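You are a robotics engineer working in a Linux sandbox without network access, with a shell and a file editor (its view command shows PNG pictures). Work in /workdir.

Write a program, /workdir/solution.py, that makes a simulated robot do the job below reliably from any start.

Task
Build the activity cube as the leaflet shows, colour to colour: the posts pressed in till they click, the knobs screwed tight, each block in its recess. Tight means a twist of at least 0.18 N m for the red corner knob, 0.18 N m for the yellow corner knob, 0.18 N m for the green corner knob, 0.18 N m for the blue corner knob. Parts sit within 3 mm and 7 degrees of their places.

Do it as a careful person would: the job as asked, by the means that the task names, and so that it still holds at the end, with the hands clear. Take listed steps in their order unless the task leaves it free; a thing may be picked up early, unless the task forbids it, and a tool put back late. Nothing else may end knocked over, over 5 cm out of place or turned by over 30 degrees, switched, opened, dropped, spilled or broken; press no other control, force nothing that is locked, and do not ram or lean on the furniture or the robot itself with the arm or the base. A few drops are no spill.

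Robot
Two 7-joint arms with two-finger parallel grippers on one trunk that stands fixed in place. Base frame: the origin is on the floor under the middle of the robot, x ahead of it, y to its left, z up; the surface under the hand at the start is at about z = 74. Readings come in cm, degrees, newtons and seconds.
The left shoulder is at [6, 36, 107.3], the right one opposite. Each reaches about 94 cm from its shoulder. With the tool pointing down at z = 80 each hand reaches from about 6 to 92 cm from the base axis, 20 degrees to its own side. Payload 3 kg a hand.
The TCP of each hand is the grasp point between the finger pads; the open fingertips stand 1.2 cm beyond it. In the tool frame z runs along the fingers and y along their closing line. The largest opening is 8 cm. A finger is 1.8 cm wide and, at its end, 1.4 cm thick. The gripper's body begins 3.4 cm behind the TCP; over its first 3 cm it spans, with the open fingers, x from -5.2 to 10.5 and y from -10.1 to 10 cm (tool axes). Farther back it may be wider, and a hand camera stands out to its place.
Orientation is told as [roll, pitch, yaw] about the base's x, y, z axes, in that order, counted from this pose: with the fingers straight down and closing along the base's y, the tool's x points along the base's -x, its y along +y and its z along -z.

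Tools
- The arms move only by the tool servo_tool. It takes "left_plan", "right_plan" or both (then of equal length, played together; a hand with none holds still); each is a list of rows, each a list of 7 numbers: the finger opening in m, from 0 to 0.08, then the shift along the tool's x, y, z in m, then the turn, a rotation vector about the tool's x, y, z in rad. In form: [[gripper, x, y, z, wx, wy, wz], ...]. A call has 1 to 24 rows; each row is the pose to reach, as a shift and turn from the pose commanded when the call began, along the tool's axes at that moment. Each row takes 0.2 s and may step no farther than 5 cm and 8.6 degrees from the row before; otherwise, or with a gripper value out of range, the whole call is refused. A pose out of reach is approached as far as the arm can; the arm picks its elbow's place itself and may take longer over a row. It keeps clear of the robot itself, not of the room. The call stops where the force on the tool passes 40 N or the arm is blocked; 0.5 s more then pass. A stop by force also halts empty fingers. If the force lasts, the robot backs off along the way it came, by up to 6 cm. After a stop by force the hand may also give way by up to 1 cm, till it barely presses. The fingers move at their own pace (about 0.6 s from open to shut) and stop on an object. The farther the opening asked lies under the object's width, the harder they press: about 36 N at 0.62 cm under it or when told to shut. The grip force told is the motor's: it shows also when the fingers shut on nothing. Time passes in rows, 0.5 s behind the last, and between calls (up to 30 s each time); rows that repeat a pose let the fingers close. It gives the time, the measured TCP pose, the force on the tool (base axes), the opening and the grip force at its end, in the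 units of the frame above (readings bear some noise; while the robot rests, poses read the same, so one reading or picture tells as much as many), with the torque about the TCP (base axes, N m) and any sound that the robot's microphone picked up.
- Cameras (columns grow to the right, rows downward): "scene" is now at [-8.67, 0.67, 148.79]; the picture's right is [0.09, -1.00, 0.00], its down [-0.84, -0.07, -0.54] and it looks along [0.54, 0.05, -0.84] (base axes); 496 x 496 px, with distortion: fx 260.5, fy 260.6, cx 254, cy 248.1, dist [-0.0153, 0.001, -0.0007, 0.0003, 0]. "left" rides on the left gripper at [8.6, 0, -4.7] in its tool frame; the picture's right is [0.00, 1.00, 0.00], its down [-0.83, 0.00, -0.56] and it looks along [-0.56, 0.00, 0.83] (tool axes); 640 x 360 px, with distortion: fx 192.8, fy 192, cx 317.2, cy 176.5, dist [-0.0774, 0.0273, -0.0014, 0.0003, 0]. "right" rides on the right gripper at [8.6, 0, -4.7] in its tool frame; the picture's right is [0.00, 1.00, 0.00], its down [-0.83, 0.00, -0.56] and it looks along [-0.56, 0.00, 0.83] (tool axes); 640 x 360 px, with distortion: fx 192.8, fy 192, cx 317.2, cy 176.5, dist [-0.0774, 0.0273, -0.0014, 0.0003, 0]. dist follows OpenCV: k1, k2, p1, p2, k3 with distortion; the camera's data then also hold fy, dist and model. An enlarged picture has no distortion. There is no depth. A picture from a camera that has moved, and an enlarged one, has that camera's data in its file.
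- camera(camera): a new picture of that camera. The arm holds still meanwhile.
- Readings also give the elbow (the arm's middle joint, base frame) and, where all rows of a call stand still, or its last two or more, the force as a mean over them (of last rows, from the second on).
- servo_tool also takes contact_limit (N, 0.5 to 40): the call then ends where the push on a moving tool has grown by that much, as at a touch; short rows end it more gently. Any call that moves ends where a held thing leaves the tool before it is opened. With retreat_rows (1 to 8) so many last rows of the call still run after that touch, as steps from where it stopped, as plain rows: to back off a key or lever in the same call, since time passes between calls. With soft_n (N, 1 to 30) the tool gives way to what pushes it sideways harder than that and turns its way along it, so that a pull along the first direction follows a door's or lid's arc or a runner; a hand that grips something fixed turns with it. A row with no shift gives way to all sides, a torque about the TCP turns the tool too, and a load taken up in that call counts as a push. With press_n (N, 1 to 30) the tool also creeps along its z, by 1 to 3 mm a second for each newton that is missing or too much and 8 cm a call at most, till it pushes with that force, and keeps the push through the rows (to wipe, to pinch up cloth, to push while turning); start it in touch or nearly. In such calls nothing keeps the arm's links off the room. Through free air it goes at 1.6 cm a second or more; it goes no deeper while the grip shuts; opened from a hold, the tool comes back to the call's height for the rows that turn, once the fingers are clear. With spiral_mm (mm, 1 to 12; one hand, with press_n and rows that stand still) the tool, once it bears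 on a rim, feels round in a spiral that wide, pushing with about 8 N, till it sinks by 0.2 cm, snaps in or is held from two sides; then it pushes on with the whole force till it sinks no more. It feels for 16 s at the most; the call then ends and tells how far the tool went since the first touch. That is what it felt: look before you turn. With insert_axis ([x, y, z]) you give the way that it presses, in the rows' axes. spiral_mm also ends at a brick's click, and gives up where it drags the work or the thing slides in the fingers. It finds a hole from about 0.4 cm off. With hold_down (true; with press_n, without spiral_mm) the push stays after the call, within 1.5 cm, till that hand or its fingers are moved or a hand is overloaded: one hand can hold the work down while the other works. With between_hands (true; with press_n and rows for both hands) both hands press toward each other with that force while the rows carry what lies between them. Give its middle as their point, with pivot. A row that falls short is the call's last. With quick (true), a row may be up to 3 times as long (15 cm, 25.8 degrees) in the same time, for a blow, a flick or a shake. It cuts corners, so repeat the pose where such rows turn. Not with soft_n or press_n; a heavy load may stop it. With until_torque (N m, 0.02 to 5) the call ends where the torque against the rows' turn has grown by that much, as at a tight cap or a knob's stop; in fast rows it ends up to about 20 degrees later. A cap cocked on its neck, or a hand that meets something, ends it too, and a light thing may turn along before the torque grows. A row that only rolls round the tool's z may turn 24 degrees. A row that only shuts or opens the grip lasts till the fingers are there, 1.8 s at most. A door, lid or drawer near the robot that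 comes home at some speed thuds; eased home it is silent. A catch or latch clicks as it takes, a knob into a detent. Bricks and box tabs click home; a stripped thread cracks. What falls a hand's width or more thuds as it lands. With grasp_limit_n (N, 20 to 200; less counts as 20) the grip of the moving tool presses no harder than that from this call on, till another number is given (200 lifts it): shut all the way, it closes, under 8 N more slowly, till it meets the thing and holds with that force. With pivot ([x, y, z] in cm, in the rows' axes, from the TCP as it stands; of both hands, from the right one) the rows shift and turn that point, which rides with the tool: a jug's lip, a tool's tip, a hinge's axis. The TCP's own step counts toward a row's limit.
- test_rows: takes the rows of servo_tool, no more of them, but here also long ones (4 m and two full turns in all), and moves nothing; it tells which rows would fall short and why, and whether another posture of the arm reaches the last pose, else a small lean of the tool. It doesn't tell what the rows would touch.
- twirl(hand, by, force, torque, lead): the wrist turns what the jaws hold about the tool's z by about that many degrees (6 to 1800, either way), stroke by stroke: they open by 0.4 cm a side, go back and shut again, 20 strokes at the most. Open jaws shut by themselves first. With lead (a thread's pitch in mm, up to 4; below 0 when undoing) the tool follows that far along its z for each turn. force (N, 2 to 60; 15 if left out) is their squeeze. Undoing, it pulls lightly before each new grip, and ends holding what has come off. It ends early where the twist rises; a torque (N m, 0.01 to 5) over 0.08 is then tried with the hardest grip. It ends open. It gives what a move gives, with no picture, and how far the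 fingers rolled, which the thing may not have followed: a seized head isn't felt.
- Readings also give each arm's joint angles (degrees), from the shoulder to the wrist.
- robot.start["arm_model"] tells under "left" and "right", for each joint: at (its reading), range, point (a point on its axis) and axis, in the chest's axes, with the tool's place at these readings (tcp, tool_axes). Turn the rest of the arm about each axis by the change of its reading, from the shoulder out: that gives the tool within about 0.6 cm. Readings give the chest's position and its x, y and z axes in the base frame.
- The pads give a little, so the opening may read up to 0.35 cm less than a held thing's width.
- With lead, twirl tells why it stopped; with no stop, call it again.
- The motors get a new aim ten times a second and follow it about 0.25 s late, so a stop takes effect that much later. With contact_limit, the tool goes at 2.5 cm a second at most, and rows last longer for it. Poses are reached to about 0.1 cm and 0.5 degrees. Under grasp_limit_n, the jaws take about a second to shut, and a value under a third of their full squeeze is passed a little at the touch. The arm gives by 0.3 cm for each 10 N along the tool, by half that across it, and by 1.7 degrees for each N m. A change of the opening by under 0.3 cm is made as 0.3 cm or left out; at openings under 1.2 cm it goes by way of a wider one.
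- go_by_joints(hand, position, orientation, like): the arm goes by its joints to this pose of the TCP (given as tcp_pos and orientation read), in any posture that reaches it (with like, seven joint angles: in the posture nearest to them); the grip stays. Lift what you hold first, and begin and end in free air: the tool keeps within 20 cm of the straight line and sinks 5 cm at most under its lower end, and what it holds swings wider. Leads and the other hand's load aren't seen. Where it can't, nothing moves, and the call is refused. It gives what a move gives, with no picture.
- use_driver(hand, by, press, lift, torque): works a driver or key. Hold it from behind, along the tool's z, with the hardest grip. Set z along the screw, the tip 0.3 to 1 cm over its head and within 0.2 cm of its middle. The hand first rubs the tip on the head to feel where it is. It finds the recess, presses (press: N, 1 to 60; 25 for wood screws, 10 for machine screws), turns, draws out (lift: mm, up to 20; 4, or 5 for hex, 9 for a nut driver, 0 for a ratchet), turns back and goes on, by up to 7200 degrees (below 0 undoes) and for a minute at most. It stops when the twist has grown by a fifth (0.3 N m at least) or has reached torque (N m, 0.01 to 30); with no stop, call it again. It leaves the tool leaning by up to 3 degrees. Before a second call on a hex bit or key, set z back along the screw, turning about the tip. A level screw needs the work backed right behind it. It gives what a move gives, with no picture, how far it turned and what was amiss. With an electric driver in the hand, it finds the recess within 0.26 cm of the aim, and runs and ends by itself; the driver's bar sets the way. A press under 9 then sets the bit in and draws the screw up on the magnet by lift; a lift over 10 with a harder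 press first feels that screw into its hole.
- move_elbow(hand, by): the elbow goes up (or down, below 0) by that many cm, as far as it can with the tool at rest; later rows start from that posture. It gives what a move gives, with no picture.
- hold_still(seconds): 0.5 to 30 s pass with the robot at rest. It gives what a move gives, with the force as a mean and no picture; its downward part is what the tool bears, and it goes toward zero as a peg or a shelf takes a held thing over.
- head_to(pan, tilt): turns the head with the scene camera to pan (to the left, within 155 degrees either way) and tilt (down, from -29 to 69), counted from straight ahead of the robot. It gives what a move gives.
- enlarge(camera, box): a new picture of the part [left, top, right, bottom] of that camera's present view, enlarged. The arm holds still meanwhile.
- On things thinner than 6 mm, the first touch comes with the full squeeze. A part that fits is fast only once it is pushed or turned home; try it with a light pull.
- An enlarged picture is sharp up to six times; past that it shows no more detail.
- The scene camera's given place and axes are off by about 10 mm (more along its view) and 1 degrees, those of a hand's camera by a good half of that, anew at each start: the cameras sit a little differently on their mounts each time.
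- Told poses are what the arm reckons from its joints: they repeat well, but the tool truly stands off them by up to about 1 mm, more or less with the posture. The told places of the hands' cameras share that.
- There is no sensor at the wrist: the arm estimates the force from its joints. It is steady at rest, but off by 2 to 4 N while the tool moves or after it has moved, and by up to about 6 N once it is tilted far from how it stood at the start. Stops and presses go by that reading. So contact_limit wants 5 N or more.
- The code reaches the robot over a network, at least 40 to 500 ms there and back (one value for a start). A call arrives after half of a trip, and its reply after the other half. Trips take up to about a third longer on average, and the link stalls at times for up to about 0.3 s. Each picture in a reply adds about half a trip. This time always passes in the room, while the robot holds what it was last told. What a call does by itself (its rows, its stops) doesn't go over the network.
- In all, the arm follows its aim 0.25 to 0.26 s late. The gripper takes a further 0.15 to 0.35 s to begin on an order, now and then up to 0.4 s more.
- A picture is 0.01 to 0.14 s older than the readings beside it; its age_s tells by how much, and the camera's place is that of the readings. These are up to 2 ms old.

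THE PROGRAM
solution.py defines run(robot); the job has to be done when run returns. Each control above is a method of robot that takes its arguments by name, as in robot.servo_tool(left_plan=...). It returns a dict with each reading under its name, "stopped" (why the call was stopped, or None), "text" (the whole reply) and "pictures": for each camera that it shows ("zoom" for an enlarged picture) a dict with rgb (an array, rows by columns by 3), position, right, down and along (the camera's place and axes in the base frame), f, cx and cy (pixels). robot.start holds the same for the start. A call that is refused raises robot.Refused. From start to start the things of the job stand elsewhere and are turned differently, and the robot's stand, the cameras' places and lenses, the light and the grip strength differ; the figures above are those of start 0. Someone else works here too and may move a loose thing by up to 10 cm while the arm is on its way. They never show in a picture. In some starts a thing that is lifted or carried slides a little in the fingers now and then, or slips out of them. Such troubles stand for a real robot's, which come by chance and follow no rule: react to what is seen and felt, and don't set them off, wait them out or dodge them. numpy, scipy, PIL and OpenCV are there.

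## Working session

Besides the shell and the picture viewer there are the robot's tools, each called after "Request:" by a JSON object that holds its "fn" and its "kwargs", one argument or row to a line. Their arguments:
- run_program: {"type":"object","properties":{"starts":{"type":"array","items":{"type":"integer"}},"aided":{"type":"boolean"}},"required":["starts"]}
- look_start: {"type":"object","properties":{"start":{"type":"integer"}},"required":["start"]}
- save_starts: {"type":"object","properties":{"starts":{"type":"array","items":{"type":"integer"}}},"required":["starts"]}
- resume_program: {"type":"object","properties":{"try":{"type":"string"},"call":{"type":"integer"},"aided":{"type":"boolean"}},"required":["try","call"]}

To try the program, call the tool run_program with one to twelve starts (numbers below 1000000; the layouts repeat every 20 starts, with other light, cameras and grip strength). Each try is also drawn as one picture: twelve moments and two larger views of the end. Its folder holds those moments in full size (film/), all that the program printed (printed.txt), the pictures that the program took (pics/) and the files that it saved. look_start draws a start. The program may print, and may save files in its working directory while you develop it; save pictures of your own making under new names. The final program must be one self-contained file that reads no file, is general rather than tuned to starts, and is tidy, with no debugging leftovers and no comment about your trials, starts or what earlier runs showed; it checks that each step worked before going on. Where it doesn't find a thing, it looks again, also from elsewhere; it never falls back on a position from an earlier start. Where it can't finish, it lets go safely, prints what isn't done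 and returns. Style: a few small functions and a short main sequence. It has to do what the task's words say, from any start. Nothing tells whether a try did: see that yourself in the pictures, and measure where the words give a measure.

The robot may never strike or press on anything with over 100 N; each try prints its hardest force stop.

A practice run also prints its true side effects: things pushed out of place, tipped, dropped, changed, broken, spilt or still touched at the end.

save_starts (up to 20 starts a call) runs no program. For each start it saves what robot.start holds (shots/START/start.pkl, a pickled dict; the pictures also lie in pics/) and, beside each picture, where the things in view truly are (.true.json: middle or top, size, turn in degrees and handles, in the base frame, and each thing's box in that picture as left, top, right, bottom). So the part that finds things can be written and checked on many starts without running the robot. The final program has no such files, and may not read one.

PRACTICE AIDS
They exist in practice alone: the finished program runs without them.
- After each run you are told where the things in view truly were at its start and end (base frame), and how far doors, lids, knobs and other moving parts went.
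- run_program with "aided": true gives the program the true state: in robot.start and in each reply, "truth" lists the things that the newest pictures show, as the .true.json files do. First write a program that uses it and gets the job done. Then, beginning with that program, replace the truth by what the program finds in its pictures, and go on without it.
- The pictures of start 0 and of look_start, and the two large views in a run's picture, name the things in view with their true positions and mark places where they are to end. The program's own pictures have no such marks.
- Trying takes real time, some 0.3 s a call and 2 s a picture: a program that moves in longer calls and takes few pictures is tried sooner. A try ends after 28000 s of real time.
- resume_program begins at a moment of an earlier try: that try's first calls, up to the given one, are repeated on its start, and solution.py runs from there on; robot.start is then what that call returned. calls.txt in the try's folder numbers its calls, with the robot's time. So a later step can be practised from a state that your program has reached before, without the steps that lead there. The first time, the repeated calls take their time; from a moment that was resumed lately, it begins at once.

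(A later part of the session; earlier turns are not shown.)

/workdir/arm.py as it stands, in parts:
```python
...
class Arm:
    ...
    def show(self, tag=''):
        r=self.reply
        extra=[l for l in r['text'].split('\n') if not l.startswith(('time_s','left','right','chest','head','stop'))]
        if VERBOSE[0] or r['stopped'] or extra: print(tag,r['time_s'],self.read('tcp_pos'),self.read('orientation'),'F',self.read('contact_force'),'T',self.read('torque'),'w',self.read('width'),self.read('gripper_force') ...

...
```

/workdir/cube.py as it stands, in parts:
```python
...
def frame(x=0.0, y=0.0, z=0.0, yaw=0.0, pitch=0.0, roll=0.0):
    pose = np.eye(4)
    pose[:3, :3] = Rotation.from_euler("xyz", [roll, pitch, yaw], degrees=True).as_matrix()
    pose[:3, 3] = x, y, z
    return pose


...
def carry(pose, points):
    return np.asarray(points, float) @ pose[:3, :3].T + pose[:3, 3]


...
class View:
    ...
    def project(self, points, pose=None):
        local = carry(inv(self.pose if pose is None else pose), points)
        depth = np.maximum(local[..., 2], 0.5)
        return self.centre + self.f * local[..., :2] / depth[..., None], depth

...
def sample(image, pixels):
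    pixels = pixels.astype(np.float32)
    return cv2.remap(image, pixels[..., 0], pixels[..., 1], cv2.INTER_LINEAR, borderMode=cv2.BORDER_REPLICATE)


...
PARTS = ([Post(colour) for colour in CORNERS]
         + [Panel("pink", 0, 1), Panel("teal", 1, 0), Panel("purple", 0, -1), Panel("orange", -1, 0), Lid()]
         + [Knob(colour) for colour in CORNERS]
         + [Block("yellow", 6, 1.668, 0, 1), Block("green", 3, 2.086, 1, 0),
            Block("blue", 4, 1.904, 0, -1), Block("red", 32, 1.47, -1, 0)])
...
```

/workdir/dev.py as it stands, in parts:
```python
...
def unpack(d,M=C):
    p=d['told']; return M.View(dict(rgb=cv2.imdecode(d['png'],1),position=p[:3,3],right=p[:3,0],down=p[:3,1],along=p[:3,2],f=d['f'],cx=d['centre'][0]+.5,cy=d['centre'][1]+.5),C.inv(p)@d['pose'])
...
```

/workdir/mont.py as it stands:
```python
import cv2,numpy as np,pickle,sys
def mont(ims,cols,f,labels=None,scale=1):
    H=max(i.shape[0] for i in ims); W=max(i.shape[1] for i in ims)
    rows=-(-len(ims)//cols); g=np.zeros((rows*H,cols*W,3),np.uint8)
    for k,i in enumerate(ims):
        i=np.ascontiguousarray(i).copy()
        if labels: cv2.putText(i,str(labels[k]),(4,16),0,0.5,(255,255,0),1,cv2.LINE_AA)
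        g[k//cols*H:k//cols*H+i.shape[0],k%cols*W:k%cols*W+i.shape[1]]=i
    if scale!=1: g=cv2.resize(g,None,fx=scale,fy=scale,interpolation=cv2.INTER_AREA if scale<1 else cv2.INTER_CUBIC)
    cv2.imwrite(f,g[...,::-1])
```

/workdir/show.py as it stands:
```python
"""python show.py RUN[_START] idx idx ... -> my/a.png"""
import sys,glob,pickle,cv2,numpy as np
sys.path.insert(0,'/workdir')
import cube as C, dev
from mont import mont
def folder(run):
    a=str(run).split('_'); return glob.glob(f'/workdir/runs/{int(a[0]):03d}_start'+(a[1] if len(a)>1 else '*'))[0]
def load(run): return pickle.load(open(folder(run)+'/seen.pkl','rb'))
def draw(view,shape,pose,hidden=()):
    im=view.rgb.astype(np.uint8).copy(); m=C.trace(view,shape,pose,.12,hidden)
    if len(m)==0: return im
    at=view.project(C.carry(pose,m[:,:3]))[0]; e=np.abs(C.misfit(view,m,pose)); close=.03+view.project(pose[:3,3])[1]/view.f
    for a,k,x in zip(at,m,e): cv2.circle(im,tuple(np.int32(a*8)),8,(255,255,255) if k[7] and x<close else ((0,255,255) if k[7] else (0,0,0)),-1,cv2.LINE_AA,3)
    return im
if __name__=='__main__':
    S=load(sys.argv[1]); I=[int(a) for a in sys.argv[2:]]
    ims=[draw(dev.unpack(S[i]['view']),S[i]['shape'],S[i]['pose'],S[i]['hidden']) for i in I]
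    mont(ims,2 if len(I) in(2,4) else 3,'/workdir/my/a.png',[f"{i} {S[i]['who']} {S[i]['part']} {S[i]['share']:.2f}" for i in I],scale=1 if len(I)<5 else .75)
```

```bash
cd /workdir; for r in 2 3; do echo == $r; grep -E '^ +[0-9]+ (=|!)' runs/019_start$r/log.txt | grep -v snap | cut -c1-220; done
```

```text
== 2
  36 =  calib right [ 0.18  0.52 -0.05 -0.35 -0.44 -0.17] [55.41  7.79 74.    0.    0.    0.  ]
  71 =  calib left [-0.29  0.03  0.7  -0.37  0.92  0.13] [55.59  7.85 74.    0.    0.    0.11]
  74 =  blue post call 48
 106 =  placed blue post [ 0.09  0.03  0.13 -0.23  0.    0.04] held [ 0.1  -0.03 -0.02 -0.17 -0.1   0.04]
 114 =  check blue post (array([ 0.3 , -0.  , -0.14,  0.07, -1.03,  0.05]), 0.9897959183673469)
 114 =  green post call 78
 144 =  placed green post [ 0.08  0.05  0.08 -0.08  0.01  0.08] held [-0.04 -0.03 -0.01 -0.22 -0.09  0.06]
 150 =  check green post (array([ 0.16,  0.  , -0.09,  0.09, -0.5 , -0.13]), 0.99)
 150 =  yellow post call 105
 186 =  placed yellow post [ 0.06  0.03  0.13 -0.15 -0.    0.32] held [ 0.01 -0.03 -0.03 -0.25 -0.3  -0.02]
 197 =  check yellow post (array([ 0.16,  0.01, -0.06,  0.16, -0.52,  0.02]), 0.9900990099009901)
 197 =  red post call 140
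 227 =  placed red post [ 0.04  0.01  0.15 -0.18  0.12  0.36] held [-0.   -0.03 -0.01  0.08 -0.18  0.  ]
 233 =  check red post (array([ 0.02, -0.  ,  0.02,  0.01, -0.01,  0.06]), 0.9230769230769231)
 233 =  pink panel call 167
 278 =  placed pink panel [ 0.03 -0.   -0.08 -0.    0.08  0.11] held [-0.01 -0.04  0.04 -0.08  0.1   0.06]
 282 =  check pink panel (array([-0.04,  0.15, -0.25,  0.96, -0.53, -0.31]), 0.7631578947368421)
 282 =  teal panel call 201
 321 =  placed teal panel [ 0.05  0.   -0.1  -0.07  0.3   0.13] held [-0.04 -0.03  0.11 -0.2  -0.13 -0.02]
 325 =  check teal panel (array([-0.  , -0.07, -0.  ,  0.04, -0.33,  0.04]), 0.9159663865546218)
 325 =  purple panel call 230
 365 =  placed purple panel [ 0.04  0.08 -0.13 -0.01  0.24 -0.07] held [ 0.01 -0.03  0.09 -0.14  0.21  0.01]
 369 =  check purple panel (array([ 0.2 ,  0.18, -0.21,  0.86, -0.5 ,  0.57]), 0.9572192513368984)
 369 =  orange panel call 259
 408 =  placed orange panel [ 0.02  0.02 -0.12 -0.17  0.02 -0.04] held [-0.04 -0.03  0.11 -0.12  0.17  0.03]
 412 =  check orange panel (array([ 0.  ,  0.4 ,  0.13,  0.2 ,  0.43, -0.06]), 0.9033613445378151)
 412 =  lid call 288
 456 =  placed lid [ 0.04  0.02 -0.06  0.07  0.19  0.13] held [-0.03  0.04  0.07 -0.07 -0.01 -0.09]
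 460 =  check lid (array([-0.  , -0.  ,  0.  ,  0.03,  0.01, -0.  ]), 0.9717223650385605)
 460 =  blue knob call 321
 494 =  placed blue knob [ 0.03  0.02  0.74  0.25 -0.5  -0.05] held [-0.   -0.04  0.09  0.05 -0.6   0.05]
 558 ! r twirl {'by': 1800, 'lead': 1.25, 'torque': 0.3} [62.17, 14.76, 87.96] [0.5, 0.3, -80.3] F [0.3, 1.2, -1.3] w 4.13  ['fingers rolled: 980.0', 'strokes: 6']
 621 ! r twirl {'by': 1800, 'lead': 1.25, 'torque': 0.3} [62.18, 14.79, 87.65] [-0.2, 0.4, -70.9] F [-0.8, 2.3, 0.8] w 4.13  ['fingers rolled: 890.0', 'strokes: 6']
 661 ! r twirl {'by': 1800, 'lead': 1.25, 'torque': 0.3} [62.21, 14.74, 87.54] [0.2, 0.7, -27.0] F [0.0, 1.8, -0.2] w 4.13 the twist at the wrist rose to the torque asked for ['fingers rolled: 331.0', 'strokes: 4']
 664 =  check blue knob (array([-0.19, -0.08,  0.2 , -2.86,  2.13, -1.31]), 0.46153846153846156)
 664 =  green knob call 351
 698 =  placed green knob [ 0.08 -0.1   0.7   0.14 -0.09 -0.25] held [-0.03 -0.04  0.04 -0.04 -0.69  0.01]
 763 ! r twirl {'by': 1800, 'lead': 1.25, 'torque': 0.3} [62.34, 1.2, 87.93] [-0.1, 0.5, -90.3] F [-0.6, 0.8, -1.2] w 4.13  ['fingers rolled: 990.0', 'strokes: 7']
 826 ! r twirl {'by': 1800, 'lead': 1.25, 'torque': 0.3} [62.3, 1.09, 87.64] [0.2, 0.2, -90.9] F [1.0, 1.0, 0.6] w 4.13  ['fingers rolled: 900.0', 'strokes: 6']
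 877 ! r twirl {'by': 1800, 'lead': 1.25, 'torque': 0.3} [62.27, 1.06, 87.59] [0.0, -0.6, 19.5] F [1.0, -0.6, -1.2] w 4.13 the twist at the wrist rose to the torque asked for ['fingers rolled: 427.0', 'strokes: 5']
 881 =  check green knob (array([-0.61, -0.43,  0.61, -1.73, -0.79, 20.29]), 0.39634146341463417)
 881 =  yellow knob call 384
 912 =  placed yellow knob [-0.03 -0.04  0.74 -0.    0.06 -0.26] held [ 0.01 -0.04  0.07  0.   -0.14  0.05]
 977 ! r twirl {'by': 1800, 'lead': 1.25, 'torque': 0.3} [48.65, 1.06, 87.94] [-0.1, 0.6, -90.4] F [2.2, 3.1, -0.3] w 4.13  ['fingers rolled: 990.0', 'strokes: 7']
== 3
  40 =  calib right [ 0.11  0.59  0.06  0.37  1.18 -0.41] [62.18  3.8  74.    0.    0.   -0.8 ]
  78 =  calib left [ 0.27 -0.07 -0.24 -0.11  0.41 -0.48] [62.4   3.91 74.    0.    0.   -0.88]
  93 =  blue post call 57
 125 =  placed blue post [ 0.05  0.01  0.13 -0.02  0.1  -0.16] held [ 0.01 -0.09  0.02 -0.48  0.3   0.08]
 135 =  check blue post (array([ 0.3 , -0.01, -0.14,  0.1 , -0.84,  0.01]), 1.0)
 135 =  green post call 85
 172 =  placed green post [ 0.11  0.01  0.03  0.08 -0.02 -0.03] held [ 0.02 -0.09  0.03 -0.48 -0.02  0.05]
 182 =  check green post (array([ 0.15,  0.02, -0.12,  0.12, -0.36,  0.11]), 1.0)
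 182 =  yellow post call 117
 218 =  placed yellow post [ 0.08  0.03  0.08  0.02 -0.14 -0.04] held [ 0.01 -0.09  0.02 -0.32 -0.23  0.07]
 227 =  check yellow post (array([ 0.  ,  0.02, -0.  ,  0.19,  0.3 ,  0.06]), 0.9734513274336283)
 227 =  red post call 148
 261 =  placed red post [ 0.08  0.05  0.04  0.25 -0.21 -0.05] held [ 0.04 -0.09 -0.04 -0.25 -0.01  0.05]
 265 =  check red post (array([ 0.02,  0.01,  0.06,  0.02, -0.15,  0.14]), 0.9391304347826087)
 265 =  pink panel call 174
 312 =  placed pink panel [-0.06 -0.01 -0.02 -0.2   0.33 -0.1 ] held [-0.   -0.09  0.07 -0.12  0.2  -0.04]
 317 =  check pink panel (array([ 0.01, -0.18, -0.01, -0.68,  0.02,  0.43]), 0.6798418972332015)
 317 =  teal panel call 205
 361 =  placed teal panel [ 0.12  0.08 -0.11  0.07  0.18  0.03] held [-0.05 -0.09  0.06 -0.18 -0.07 -0.05]
 365 =  check teal panel (array([ 0.02,  0.33, -0.34,  2.07,  0.71,  1.16]), 0.9621621621621622)
 365 =  purple panel call 236
 413 =  placed purple panel [ 0.07 -0.01 -0.1  -0.05 -0.05 -0.03] held [-0.05 -0.09  0.06 -0.15 -0.05 -0.08]
 418 =  check purple panel (array([ 0.2 , -0.  , -0.17,  0.24, -0.63,  0.07]), 0.9154929577464789)
 418 =  orange panel call 269
 461 =  placed orange panel [ 0.07  0.02 -0.1  -0.13 -0.08  0.  ] held [-0.07 -0.08  0.09 -0.12  0.23 -0.01]
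 465 =  check orange panel (array([-0.01, -0.2 ,  0.  , -0.66,  0.23,  0.44]), 0.9692307692307692)
 465 =  lid call 299
 517 =  placed lid [-0.02  0.03 -0.05  0.08 -0.2   0.14] held [-0.01  0.04  0.1  -0.08  0.1   0.07]
 522 =  check lid (array([ 0.  ,  0.  , -0.01,  0.02,  0.09, -0.  ]), 0.9693877551020408)
 522 =  blue knob call 334
 555 !! setback: the place is out of reach
 555 !! Stopped, as the place is out of reach. Not done: blue knob, green knob, yellow knob, red knob, yellow block, green block, blue block, red block
```

```bash
cd /workdir; grep -E '^ +[0-9]+ (=|!)' runs/019_start2/log.txt | awk '$1>970' | cut -c1-220; awk '/=  blue knob/{f=1} f' runs/019_start3/log.txt | grep -v survey | cut -c1-200
```

```text
 977 ! r twirl {'by': 1800, 'lead': 1.25, 'torque': 0.3} [48.65, 1.06, 87.94] [-0.1, 0.6, -90.4] F [2.2, 3.1, -0.3] w 4.13  ['fingers rolled: 990.0', 'strokes: 7']
 522 =  blue knob call 334
 523   l servo  [60.96, 4.12, 100.0] [0.0, -0.3, -1.4] F [-0.5, -0.2, -0.4] w 3.8  
 527   l servo  [41.84, 44.89, 104.99] [0.0, -0.1, 0.4] F [-0.3, 2.3, 0.4] w 3.8  
 531   r servo  [58.44, -37.85, 92.01] [0.1, -0.1, 108.9] F [0.9, -0.7, 0.9] w 4.21  
 533   r servo  [58.37, -38.0, 84.92] [-0.3, 0.2, 108.1] F [-0.3, -1.6, 0.4] w 4.21  
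 533   fit inspect 128 [ 58.31 -37.62  74.4   90.96] d [0.12 0.07 0.   0.   0.   5.01] 0.86
 534   r servo  [58.37, -37.57, 84.91] [0.3, 0.0, 90.8] F [-0.1, -1.1, 0.3] w 4.21  
 536   r servo  [58.31, -37.65, 78.9] [-0.1, 0.0, 91.0] F [0.7, -1.9, -0.1] w 4.21  
 536   fit pick 129 [ 58.29 -37.65  74.4   90.6 ] d [-0.03  0.02  0.    0.    0.   -0.35] 0.87
 537   r servo  [58.33, -37.66, 78.41] [-0.1, 0.0, 91.0] F [-0.2, -1.6, -0.2] w 4.21  
 538   r servo  [58.33, -37.67, 78.41] [-0.1, 0.0, 91.0] F [-0.1, -1.7, -0.2] w 4.21  
 540   r servo  [58.27, -37.66, 78.38] [-0.1, 0.0, 90.5] F [0.5, -2.4, 0.3] w 4.21  
 542 . r servo {'contact_limit': 10} [58.21, -37.66, 75.87] [-0.1, 0.0, 90.5] F [0.4, -2.0, 0.3] w 4.21  
 544   r servo  [58.2, -37.65, 75.85] [-0.1, 0.0, 90.5] F [0.5, -1.7, 0.3] w 2.61  
 545   r servo  [58.25, -37.65, 78.89] [-0.1, 0.0, 90.5] F [-1.1, -2.4, -0.4] w 2.61  
 547   r servo  [58.17, -37.71, 91.5] [0.0, 0.0, 90.5] F [-1.1, -3.2, -1.7] w 2.61  
 550   r servo  [66.18, 2.21, 91.54] [0.1, -0.2, 14.6] F [-0.7, -0.9, -0.3] w 2.61  
 551   r servo  [66.19, 2.19, 91.53] [0.1, -0.2, 14.6] F [-0.4, -1.1, -0.7] w 2.61  
 551   fit track 130 [60.74  4.   74.   -1.45] d [-0.24 -0.1  -0.    0.    0.    0.03] 0.91
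 551   fit in_hand 131  d [-0.08 -0.09  0.02  0.02 -0.79  0.03] 0.9
 553   r servo  [66.19, 2.19, 91.53] [0.1, -0.2, 14.6] F [-0.5, -1.1, -0.8] w 2.61  
 553   r servo  [66.19, 2.19, 91.53] [0.1, -0.2, 14.6] F [-0.6, -1.2, -0.7] w 2.61  
 554   r servo  [66.19, 2.19, 91.53] [0.1, -0.2, 14.6] F [-0.6, -1.0, -0.6] w 2.61  
 555   r servo  [66.19, 2.19, 91.53] [0.1, -0.2, 14.6] F [-0.5, -1.1, -0.7] w 2.61  
 555 !! setback: the place is out of reach
 555 !! Stopped, as the place is out of reach. Not done: blue knob, green knob, yellow knob, red knob, yellow block, green block, blue block, red block
 556   r servo  [66.28, 2.05, 93.62] [0.1, -0.3, 14.6] F [-0.7, -0.5, 1.2] w 2.61  
 560   r servo  [41.85, -44.93, 104.99] [0.0, 0.0, 0.1] F [0.0, -1.0, 1.0] w 2.61  
```

View /workdir/runs/019_start2/film.png

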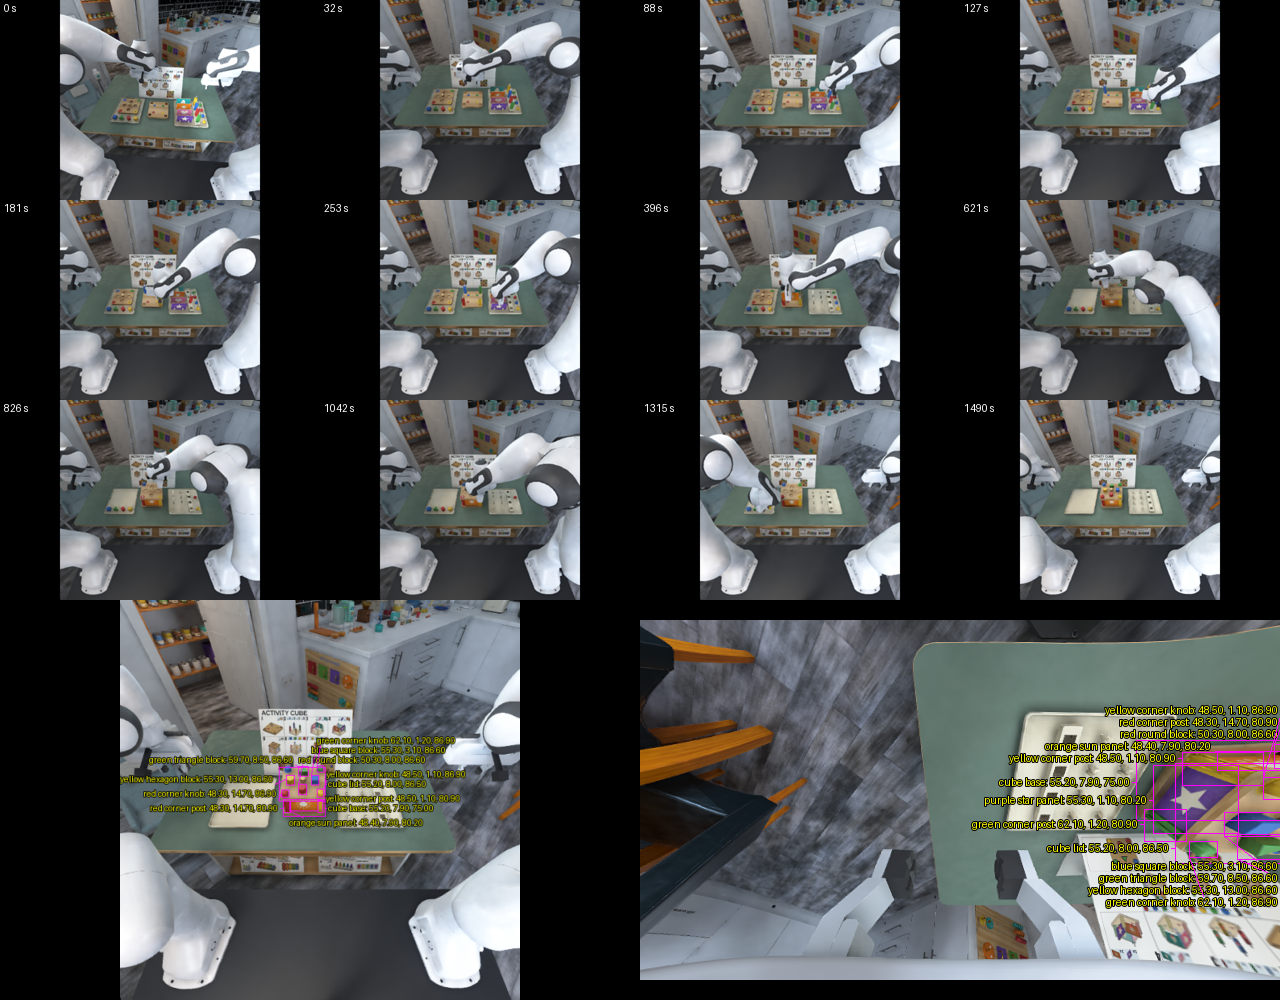

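```bash
cd /workdir; grep -E '^ *[0-9]+ (=|!)' runs/019_start2/log.txt | awk '$1>980' | cut -c1-220; tail -12 runs/019_start3/calls.txt | cut -c1-300; python - <<'E'
import pickle,sys
sys.path.insert(0,'.')
import cube as C
for r in ('3','2'):
  for st in pickle.load(open(f'runs/019_start{r}/states.pkl','rb')):
    b=pickle.loads(st['bench']); rp=b.right.reply
    print(r,st['part'],rp['right_joint angles'],rp['right_elbow'],rp['right_tcp_pos'],rp['right_orientation'][2])
s=pickle.load(open('shots/3/start.pkl','rb'))
print(s['arm_model']['right'])
E
```

```text
1041 ! r twirl {'by': 1800, 'lead': 1.25, 'torque': 0.3} [48.61, 1.04, 87.76] [0.2, 1.4, -90.8] F [0.3, 1.6, -0.4] w 4.11  ['fingers rolled: 900.0', 'strokes: 6']
1088 ! r twirl {'by': 1800, 'lead': 1.25, 'torque': 0.3} [48.64, 0.94, 87.64] [0.4, 0.8, -35.6] F [-0.4, 0.3, -0.5] w 4.13 the twist at the wrist rose to the torque asked for ['fingers rolled: 327.0', 'strokes: 5']
1091 =  check yellow knob (array([-0.2 , -0.09,  0.19, -3.48,  2.13, -3.76]), 0.40764331210191085)
1091 =  red knob call 413
1121 =  placed red knob [-0.05  0.02  0.77  0.25 -0.06  0.33] held [-0.03 -0.03  0.05  0.05 -0.06  0.02]
1184 ! r twirl {'by': 1800, 'lead': 1.25, 'torque': 0.3} [48.42, 14.69, 87.96] [0.4, -0.3, -80.4] F [0.6, 0.8, -1.0] w 4.13  ['fingers rolled: 980.0', 'strokes: 6']
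1248 ! r twirl {'by': 1800, 'lead': 1.25, 'torque': 0.3} [48.38, 14.69, 87.76] [0.1, -0.3, -80.9] F [0.9, -0.7, -1.0] w 4.13  ['fingers rolled: 900.0', 'strokes: 6']
1288 ! r twirl {'by': 1800, 'lead': 1.25, 'torque': 0.3} [48.36, 14.66, 87.72] [-0.1, 0.2, -39.7] F [0.6, 0.7, 0.1] w 4.16 the twist at the wrist rose to the torque asked for ['fingers rolled: 312.0', 'strokes: 4']
1291 =  check red knob (array([-0.18, -0.09,  0.13, -1.82,  1.53, -0.78]), 0.36477987421383645)
1291 =  yellow block call 443
1337 ! l servo {'press_n': 8, 'spiral_mm': 3} [55.32, 13.12, 87.78] [0.0, 0.2, -119.5] F [-0.8, -0.9, 0.5] w 2.81 stopped in row 4 (left hand): it sank and bears again, or is held from two sides ['the left tool went sinc
1337 =  placed yellow block [ 0.15  0.01  0.    0.02 -0.57 -0.25] held [-0.19  0.04  0.09 -0.02 -0.77  0.04]
1341 =  check yellow block (array([ 0.06,  0.08, -0.1 ,  0.03, -0.89, -0.1 ]), 0.9642857142857143)
1341 =  green block call 482
1389 ! l servo {'press_n': 8, 'spiral_mm': 3} [59.85, 7.6, 87.67] [0.0, 0.5, -29.7] F [-0.3, -2.6, -0.9] w 3.04 stopped in row 4 (left hand): it sank and bears again, or is held from two sides ['the left tool went since 
1389 =  placed green block [ 0.16 -0.21 -0.03 -0.15 -0.07 -0.33] held [-0.01  0.03  0.02  0.07 -0.35  0.03]
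1393 =  check green block (array([ 0.11, -0.22, -0.01,  0.04,  0.01, -0.24]), 1.0)
1393 =  blue block call 518
1437 =  placed blue block [ 0.08 -0.03 -0.01 -0.05  0.09 -0.04] held [-0.25  0.04  0.11  0.05  0.09 -0.06]
1441 =  check blue block (array([-0.05,  0.05, -0.03, -0.14, -0.36,  0.02]), 1.0)
1441 =  red block call 556
1481 =  placed red block [ 0.01 -0.03  0.06  0.06  0.06 -0.23] held [-0.13  0.03  0.04 -0.06  0.36 -0.  ]
1485 =  check red block (array([-0.05,  0.01,  0.13,  0.09, -0.03, -1.05]), 0.91)
350 545.9 s servo_tool
351 547.3 s servo_tool
352 550.5 s servo_tool
353 551.4 s servo_tool
354 551.6 s enlarge
355 552.0 s enlarge
356 553.0 s servo_tool
357 553.9 s servo_tool
358 554.8 s servo_tool
359 555.6 s servo_tool
360 556.5 s servo_tool
361 560.3 s servo_tool
3 blue post [-12.6, -30.4, -1.2, 151.6, -1.1, 58.6, -13.3] [-2.7, -34.19, 138.71] [41.99, -45.01, 105.21] 0.2
3 green post [27.3, 55.9, 16.5, 61.2, -15.8, 64.9, 44.6] [32.11, -19.91, 118.48] [67.85, 10.63, 88.61] -1.0
3 yellow post [18.1, 38.8, 12.2, 90.6, -9.9, 51.8, 34.9] [30.3, -26.3, 126.91] [67.61, -3.07, 88.76] -1.2
3 red post [24.0, 21.2, 11.0, 119.5, -6.1, 40.0, 40.2] [22.7, -26.88, 133.8] [54.05, -2.6, 88.86] -1.2
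3 pink panel [36.5, 33.2, 8.9, 97.7, -6.6, 49.5, 49.4] [24.68, -20.6, 129.31] [54.37, 10.98, 89.91] -1.2
3 teal panel [51.6, 33.9, -18.3, 95.9, 13.0, 52.1, 29.8] [22.99, -18.72, 129.21] [60.92, 3.91, 91.35] -1.6
3 purple panel [65.0, 37.8, -34.5, 95.3, 25.2, 54.8, -67.1] [20.7, -15.51, 128.11] [60.86, 3.91, 91.37] 88.5
3 orange panel [163.7, -64.8, -106.1, 91.6, -64.2, 75.0, 69.8] [36.59, -36.71, 118.71] [60.88, 3.93, 91.38] -1.6
3 lid [161.4, -75.9, -96.0, 91.2, -76.1, 83.8, -17.5] [37.9, -38.11, 114.2] [60.75, 4.04, 91.39] 88.7
3 blue knob [66.2, -79.9, -61.0, 145.6, -60.1, 97.3, 36.5] [0.31, -66.69, 116.79] [41.89, -45.02, 104.93] -0.1
2 blue post [-13.6, -30.9, -0.4, 152.1, -0.3, 58.4, -13.6] [-2.9, -33.89, 138.71] [41.77, -44.94, 105.11] -0.2
2 green post [28.6, 52.3, 20.5, 68.3, -18.4, 62.9, 50.2] [30.69, -19.19, 120.49] [62.33, 14.69, 88.87] 0.1
2 yellow post [13.6, 35.9, 22.8, 97.5, -17.0, 50.3, 43.3] [29.23, -27.11, 128.49] [62.21, 1.01, 89.18] 0.2
2 red post [15.9, 20.2, 25.1, 123.4, -13.3, 39.2, 49.8] [22.3, -27.68, 134.4] [48.79, 1.09, 88.82] 0.2
2 pink panel [29.2, 33.9, 23.4, 100.5, -16.8, 49.2, 59.8] [25.29, -21.51, 129.3] [48.66, 14.67, 89.4] 0.3
2 teal panel [42.7, 29.4, -1.1, 101.3, 0.2, 49.0, 41.3] [22.8, -20.68, 130.79] [55.42, 7.89, 91.34] 0.2
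2 purple panel [56.3, 30.7, -16.5, 100.7, 10.7, 50.4, -55.1] [20.7, -18.21, 130.4] [55.37, 7.89, 91.37] 90.1
2 orange panel [68.9, 33.6, -31.2, 100.6, 21.3, 51.6, 28.7] [18.4, -15.71, 129.71] [55.38, 7.81, 91.31] -0.1
2 lid [163.8, -75.4, -95.3, 96.0, -76.0, 83.3, -11.7] [37.8, -36.7, 114.5] [55.33, 7.84, 91.37] 90.0
2 blue knob [65.6, -78.8, -61.1, 145.5, -59.5, 96.2, 35.5] [0.11, -66.51, 117.28] [42.02, -45.05, 104.96] 0.2
2 green knob [42.9, 46.7, -1.6, 68.3, 2.0, 65.2, 68.0] [27.11, -16.6, 122.98] [62.19, 14.74, 93.53] -27.0
2 yellow knob [26.1, 29.7, 8.3, 97.6, -5.4, 52.4, 17.2] [25.91, -24.9, 130.72] [62.24, 1.04, 93.57] 19.5
2 red knob [51.6, 12.9, -11.0, 123.4, 4.8, 43.8, 72.9] [16.49, -25.31, 136.32] [48.62, 0.94, 93.68] -35.6
2 yellow block [60.6, 28.0, -12.0, 100.4, 7.3, 52.4, 85.3] [18.3, -17.69, 131.4] [48.36, 14.65, 93.74] -39.7
2 green block [31.1, -40.6, -42.0, 150.4, -28.9, 65.0, 10.1] [-4.81, -49.0, 135.31] [41.93, -45.0, 104.95] -0.3
2 blue block [31.1, -40.6, -42.0, 150.4, -28.9, 65.0, 10.1] [-4.81, -49.0, 135.31] [41.93, -45.0, 104.95] -0.3
2 red block [31.1, -40.6, -42.0, 150.4, -28.9, 65.0, 10.1] [-4.81, -49.0, 135.31] [41.93, -45.0, 104.95] -0.3
{'at': [6.71, -10.75, 5.09, 139.5, 1.24, 51.27, 10.97], 'range': [[-164.0, 164.0], [-99.0, 99.0], [-164.0, 164.0], [6.0, 174.0], [-164.0, 164.0], [-33.0, 179.0], [-209.0, 119.0]], 'point': [[6.0, -36.0, 0.0], [6.0, -36.0, 0.0], [0.14, -36.69, 31.05], [8.08, -35.02, 32.58], [42.5, -28.18, 14.96], [42.5, -28.18, 14.96], [51.13, -26.5, 4.25]], 'axis': [[0.0, 0.0, 1.0], [-0.1169, 0.9931, 0.0], [-0.1853, -0.0218, 0.9824], [-0.2031, 0.979, -0.0166], [0.7653, 0.1481, -0.6264], [-0.1898, 0.9818, 0.0003], [-0.001, 0.0001, -1.0]], 'slides': [False, False, False, False, False, False, False], 'tcp': [51.12, -26.5, -5.75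], 'tool_axes': [[-1.0, 0.0005, 0.001], [0.0005, 1.0, 0.0001], [-0.001, 0.0001, -1.0]]}
```

```bash
cd /workdir; for d in runs/018* runs/019*; do echo $d; ls -l --time-style=full-iso $d | awk '{print $7,$9}' | cut -c1-8,19- | tr '\n' ' '; echo; ls -l --time-style=full-iso $d/pics | awk 'NR==2{print $7} END{print $7}'; done; du -sh runs; df -h . | tail -1; grep -E 'fit (in_hand|track|pick|inspect)' runs/019_start2/log.txt | awk '$1>1290' | cut -c1-150;  awk '$1>1310 && $1<1338' runs/019_start2/log.txt | cut -c1-200
```

```text
runs/018_start2
  00:00:00 calls.txt 01:43:54 film 00:00:00 film.png 01:43:31 log.txt 01:42:48 pics 01:43:31 printed.txt 01:43:31 seen.pkl 01:34:04 solution.py 
00:00:00.000000000
00:00:00.000000000
runs/018_start9
  00:00:00 calls.txt 01:41:14 film 00:00:00 film.png 01:40:53 log.txt 01:40:44 pics 01:40:53 printed.txt 01:40:53 seen.pkl 01:34:03 solution.py 
00:00:00.000000000
00:00:00.000000000
runs/019_start2
  00:00:00 calls.txt 02:19:00 film 00:00:00 film.png 02:18:28 log.txt 02:18:26 pics 02:18:28 printed.txt 02:18:28 seen.pkl 01:46:15 solution.py 02:18:28 states.pkl 
00:00:00.000000000
00:00:00.000000000
runs/019_start3
  00:00:00 calls.txt 01:54:30 film 00:00:00 film.png 01:54:06 log.txt 01:53:57 pics 01:54:06 printed.txt 01:54:06 seen.pkl 01:46:15 solution.py 01:54:06 states.pkl 
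00:00:00.000000000
00:00:00.000000000
481M	runs
/dev/vda        252G  2.9G   79G   4% /
1291   fit track 173 [55.19  8.01 73.95  0.58] d [-0.17  0.11 -0.05  0.    0.    0.53] 0.86
1302   fit inspect 183 [  44.23   25.65   74.4  -119.84] d [-0.12 -0.07  0.    0.    0.   -0.43] 0.91
1304   fit pick 184 [  44.24   25.65   74.4  -119.86] d [-0.01  0.02  0.    0.    0.   -0.02] 0.98
1319   fit track 185 [55.38  8.05 73.98  0.69] d [ 0.18  0.04 -0.02  0.    0.    0.11] 0.95
1319   fit in_hand 186  d [-0.13  0.04  0.03  0.   -0.95 -0.  ] 0.75
1326   fit track 187 [55.37  8.05 73.97  0.72] d [-0.01  0.01 -0.03  0.    0.    0.03] 0.95
1326   fit in_hand 188  d [-0.06 -0.    0.06 -0.02  0.18  0.04] 0.79
1341   fit track 189 [55.4   8.07 73.94  0.66] d [ 0.03  0.02 -0.06  0.    0.   -0.06] 0.97
1352   fit inspect 197 [ 44.23  37.24  74.4  120.  ] d [-0.01 -0.05  0.    0.    0.   -0.83] 0.99
1357   fit pick 198 [  44.18   37.24   74.4  -119.96] d [ 0.02 -0.05  0.    0.    0.    0.05] 0.99
1369   fit track 199 [55.39  8.05 73.97  0.61] d [-0.01 -0.02 -0.03  0.    0.   -0.05] 0.97
1369   fit in_hand 200  d [-0.02  0.03  0.02  0.03 -0.28  0.02] 0.99
1376   fit track 201 [55.39  8.06 73.97  0.6 ] d [-0.    0.01 -0.03  0.    0.   -0.  ] 0.97
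1376   fit in_hand 202  d [ 0.01  0.   -0.    0.04 -0.07  0.01] 0.99
1393   fit track 203 [55.39  8.04 73.97  0.62] d [ 0.01 -0.01 -0.03  0.    0.    0.02] 0.86
1402   fit inspect 211 [ 44.22  43.07  74.4  -89.98] d [ 0.03  0.02  0.    0.    0.   -0.03] 1.0
1404   fit pick 212 [ 44.22  43.1   74.4  -89.85] d [-0.03 -0.    0.    0.    0.    0.13] 1.0
1418   fit track 213 [55.36  8.08 73.92  0.66] d [-0.03  0.03 -0.08  0.    0.    0.03] 0.86
1418   fit in_hand 214  d [-0.24  0.04  0.1   0.01  0.09 -0.01] 0.96
1428   fit track 215 [55.38  8.05 73.94  0.6 ] d [ 0.01 -0.03 -0.06  0.    0.   -0.06] 0.88
1428   fit in_hand 216  d [-0.01  0.    0.01  0.04 -0.   -0.05] 0.95
1441   fit track 217 [55.4   8.06 73.94  0.64] d [ 0.03  0.01 -0.06  0.    0.    0.04] 0.9
1451   fit inspect 225 [ 44.23  31.49  74.4  -94.42] d [-0.08  0.    0.    0.    0.   -0.07] 0.98
1453   fit pick 226 [ 44.23  31.51  74.4  -93.92] d [-0.02  0.01  0.    0.    0.    0.5 ] 0.95
1465   fit track 227 [55.36  8.07 73.93  0.65] d [-0.04  0.   -0.07  0.    0.    0.01] 0.9
1465   fit in_hand 228  d [-0.12  0.04  0.04 -0.04  0.6  -0.  ] 0.94
1476   fit track 229 [55.36  8.09 73.93  0.63] d [-0.01  0.02 -0.07  0.    0.   -0.02] 0.92
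1476   fit in_hand 230  d [-0.   -0.    0.01 -0.02 -0.23 -0.  ] 0.92
1485   fit track 231 [55.39  8.07 73.95  0.63] d [ 0.04 -0.02 -0.05  0.    0.   -0.01] 0.9
1311 . l servo {'contact_limit': 10} [44.32, 25.63, 77.05] [0.1, 0.1, -119.9] F [-0.1, -2.0, 0.0] w 4.5  
1313   l servo  [44.31, 25.62, 77.05] [0.1, 0.1, -119.9] F [0.0, -2.0, -0.2] w 2.81  
1315   l servo  [44.29, 25.64, 80.04] [0.1, 0.1, -119.9] F [0.2, -0.6, -0.3] w 2.81  
1316   l servo  [44.39, 25.64, 92.61] [0.0, 0.1, -119.9] F [0.3, -2.1, -0.9] w 2.81  
1318   l servo  [55.07, 13.03, 92.62] [0.0, -0.4, -119.4] F [-0.1, -1.0, -0.7] w 2.81  
1319   l servo  [55.17, 12.98, 90.97] [0.0, 0.3, -119.4] F [0.0, -1.5, 0.2] w 2.81  
1319   fit track 185 [55.38  8.05 73.98  0.69] d [ 0.18  0.04 -0.02  0.    0.    0.11] 0.95
1319   fit in_hand 186  d [-0.13  0.04  0.03  0.   -0.95 -0.  ] 0.75
1320   l servo  [55.36, 13.16, 88.97] [0.0, 1.0, -119.5] F [-0.7, -1.8, 0.2] w 2.81  
1323 . l servo {'contact_limit': 8} [55.31, 13.12, 88.38] [0.0, 1.0, -119.5] F [-0.3, -1.4, 0.5] w 2.81 stopped in row 10 (left hand): TOUCH 
1324   l servo  [55.33, 13.15, 90.99] [0.0, 1.1, -119.4] F [0.0, -2.1, 0.8] w 2.81  
1326   l servo  [55.33, 13.16, 91.07] [0.0, 1.1, -119.5] F [-0.2, -1.9, 0.9] w 2.81  
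1326   fit track 187 [55.37  8.05 73.97  0.72] d [-0.01  0.01 -0.03  0.    0.    0.03] 0.95
1326   fit in_hand 188  d [-0.06 -0.    0.06 -0.02  0.18  0.04] 0.79
1327   l servo  [55.41, 13.32, 89.0] [-0.2, 0.4, -118.9] F [-0.5, -1.3, -0.5] w 2.81  
1328   l servo  [55.39, 13.2, 88.97] [-0.2, 0.4, -119.0] F [-0.7, -1.2, -0.7] w 2.81  
1329   l servo  [55.39, 13.2, 88.98] [-0.2, 0.4, -119.0] F [-0.8, -1.2, -0.7] w 2.81  
1331   l servo  [55.42, 13.29, 88.98] [-0.2, 0.4, -119.0] F [-0.5, -1.2, -1.1] w 2.81  
1333 . l servo {'contact_limit': 8} [55.36, 13.23, 88.46] [-0.2, 0.4, -119.0] F [-0.7, -2.1, -1.1] w 2.81 stopped in row 10 (left hand): TOUCH 
1337 ! l servo {'press_n': 8, 'spiral_mm': 3} [55.32, 13.12, 87.78] [0.0, 0.2, -119.5] F [-0.8, -0.9, 0.5] w 2.81 stopped in row 4 (left hand): it sank and bears again, or is held from two sides ['the
1337 =  placed yellow block [ 0.15  0.01  0.    0.02 -0.57 -0.25] held [-0.19  0.04  0.09 -0.02 -0.77  0.04]
```

```bash
cd /workdir; cat > my/rect.py <<'E'
import sys; sys.path.insert(0,'/workdir')
import show,dev,numpy as np,cube as C,cv2
from mont import mont
S=show.load('19_2')
ims=[]
for i in [k for k,e in enumerate(S) if e['part']=='lid' and e['who'] in('track','inspect','pick')][-2:]+[185]:
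    e=S[i]; v=dev.unpack(e['view']); print(i,e['who'])
    base=e['pose']@(C.frame(z=10.5) if e['who']=='track' else np.eye(4))
    line=np.arange(-8.5,8.5,0.025)
    X,Y=np.meshgrid(line,line); g=np.stack([X,Y,np.full_like(X,1.6)],-1)
    im=C.sample(v.rgb,v.project(C.carry(base,g))[0]).astype(np.uint8).copy()
    for p in C.PARTS[-4:]:
        pts=C.carry(p.seat,p.shape[0][1]); h=cv2.convexHull(np.int32((pts[:,:2]+8.5)/0.025*8))
        cv2.polylines(im,[h],True,(255,255,255),1,cv2.LINE_AA,3)
    ims.append(im)
mont(ims[-2:],2,'/workdir/my/a.png',['','',''],scale=1)
E
python my/rect.py
```

```text
117 pick
119 track
185 track
```

View /workdir/my/a.png

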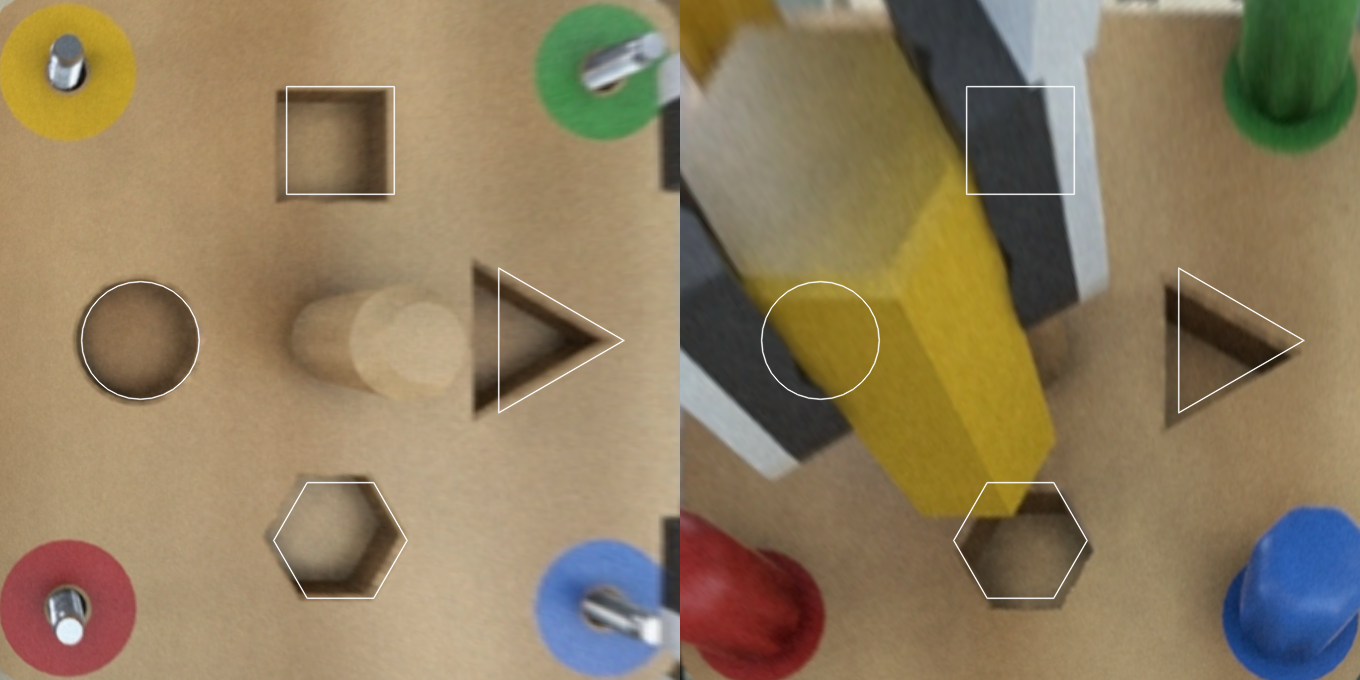

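```bash
cd /workdir; sed -i 's/np.full_like(X,1.6)/np.full_like(X,1.42)/; s/mont(ims\[-2:\]/mont(ims[:2]/' my/rect.py; python my/rect.py
```

```text
117 pick
119 track
185 track
```

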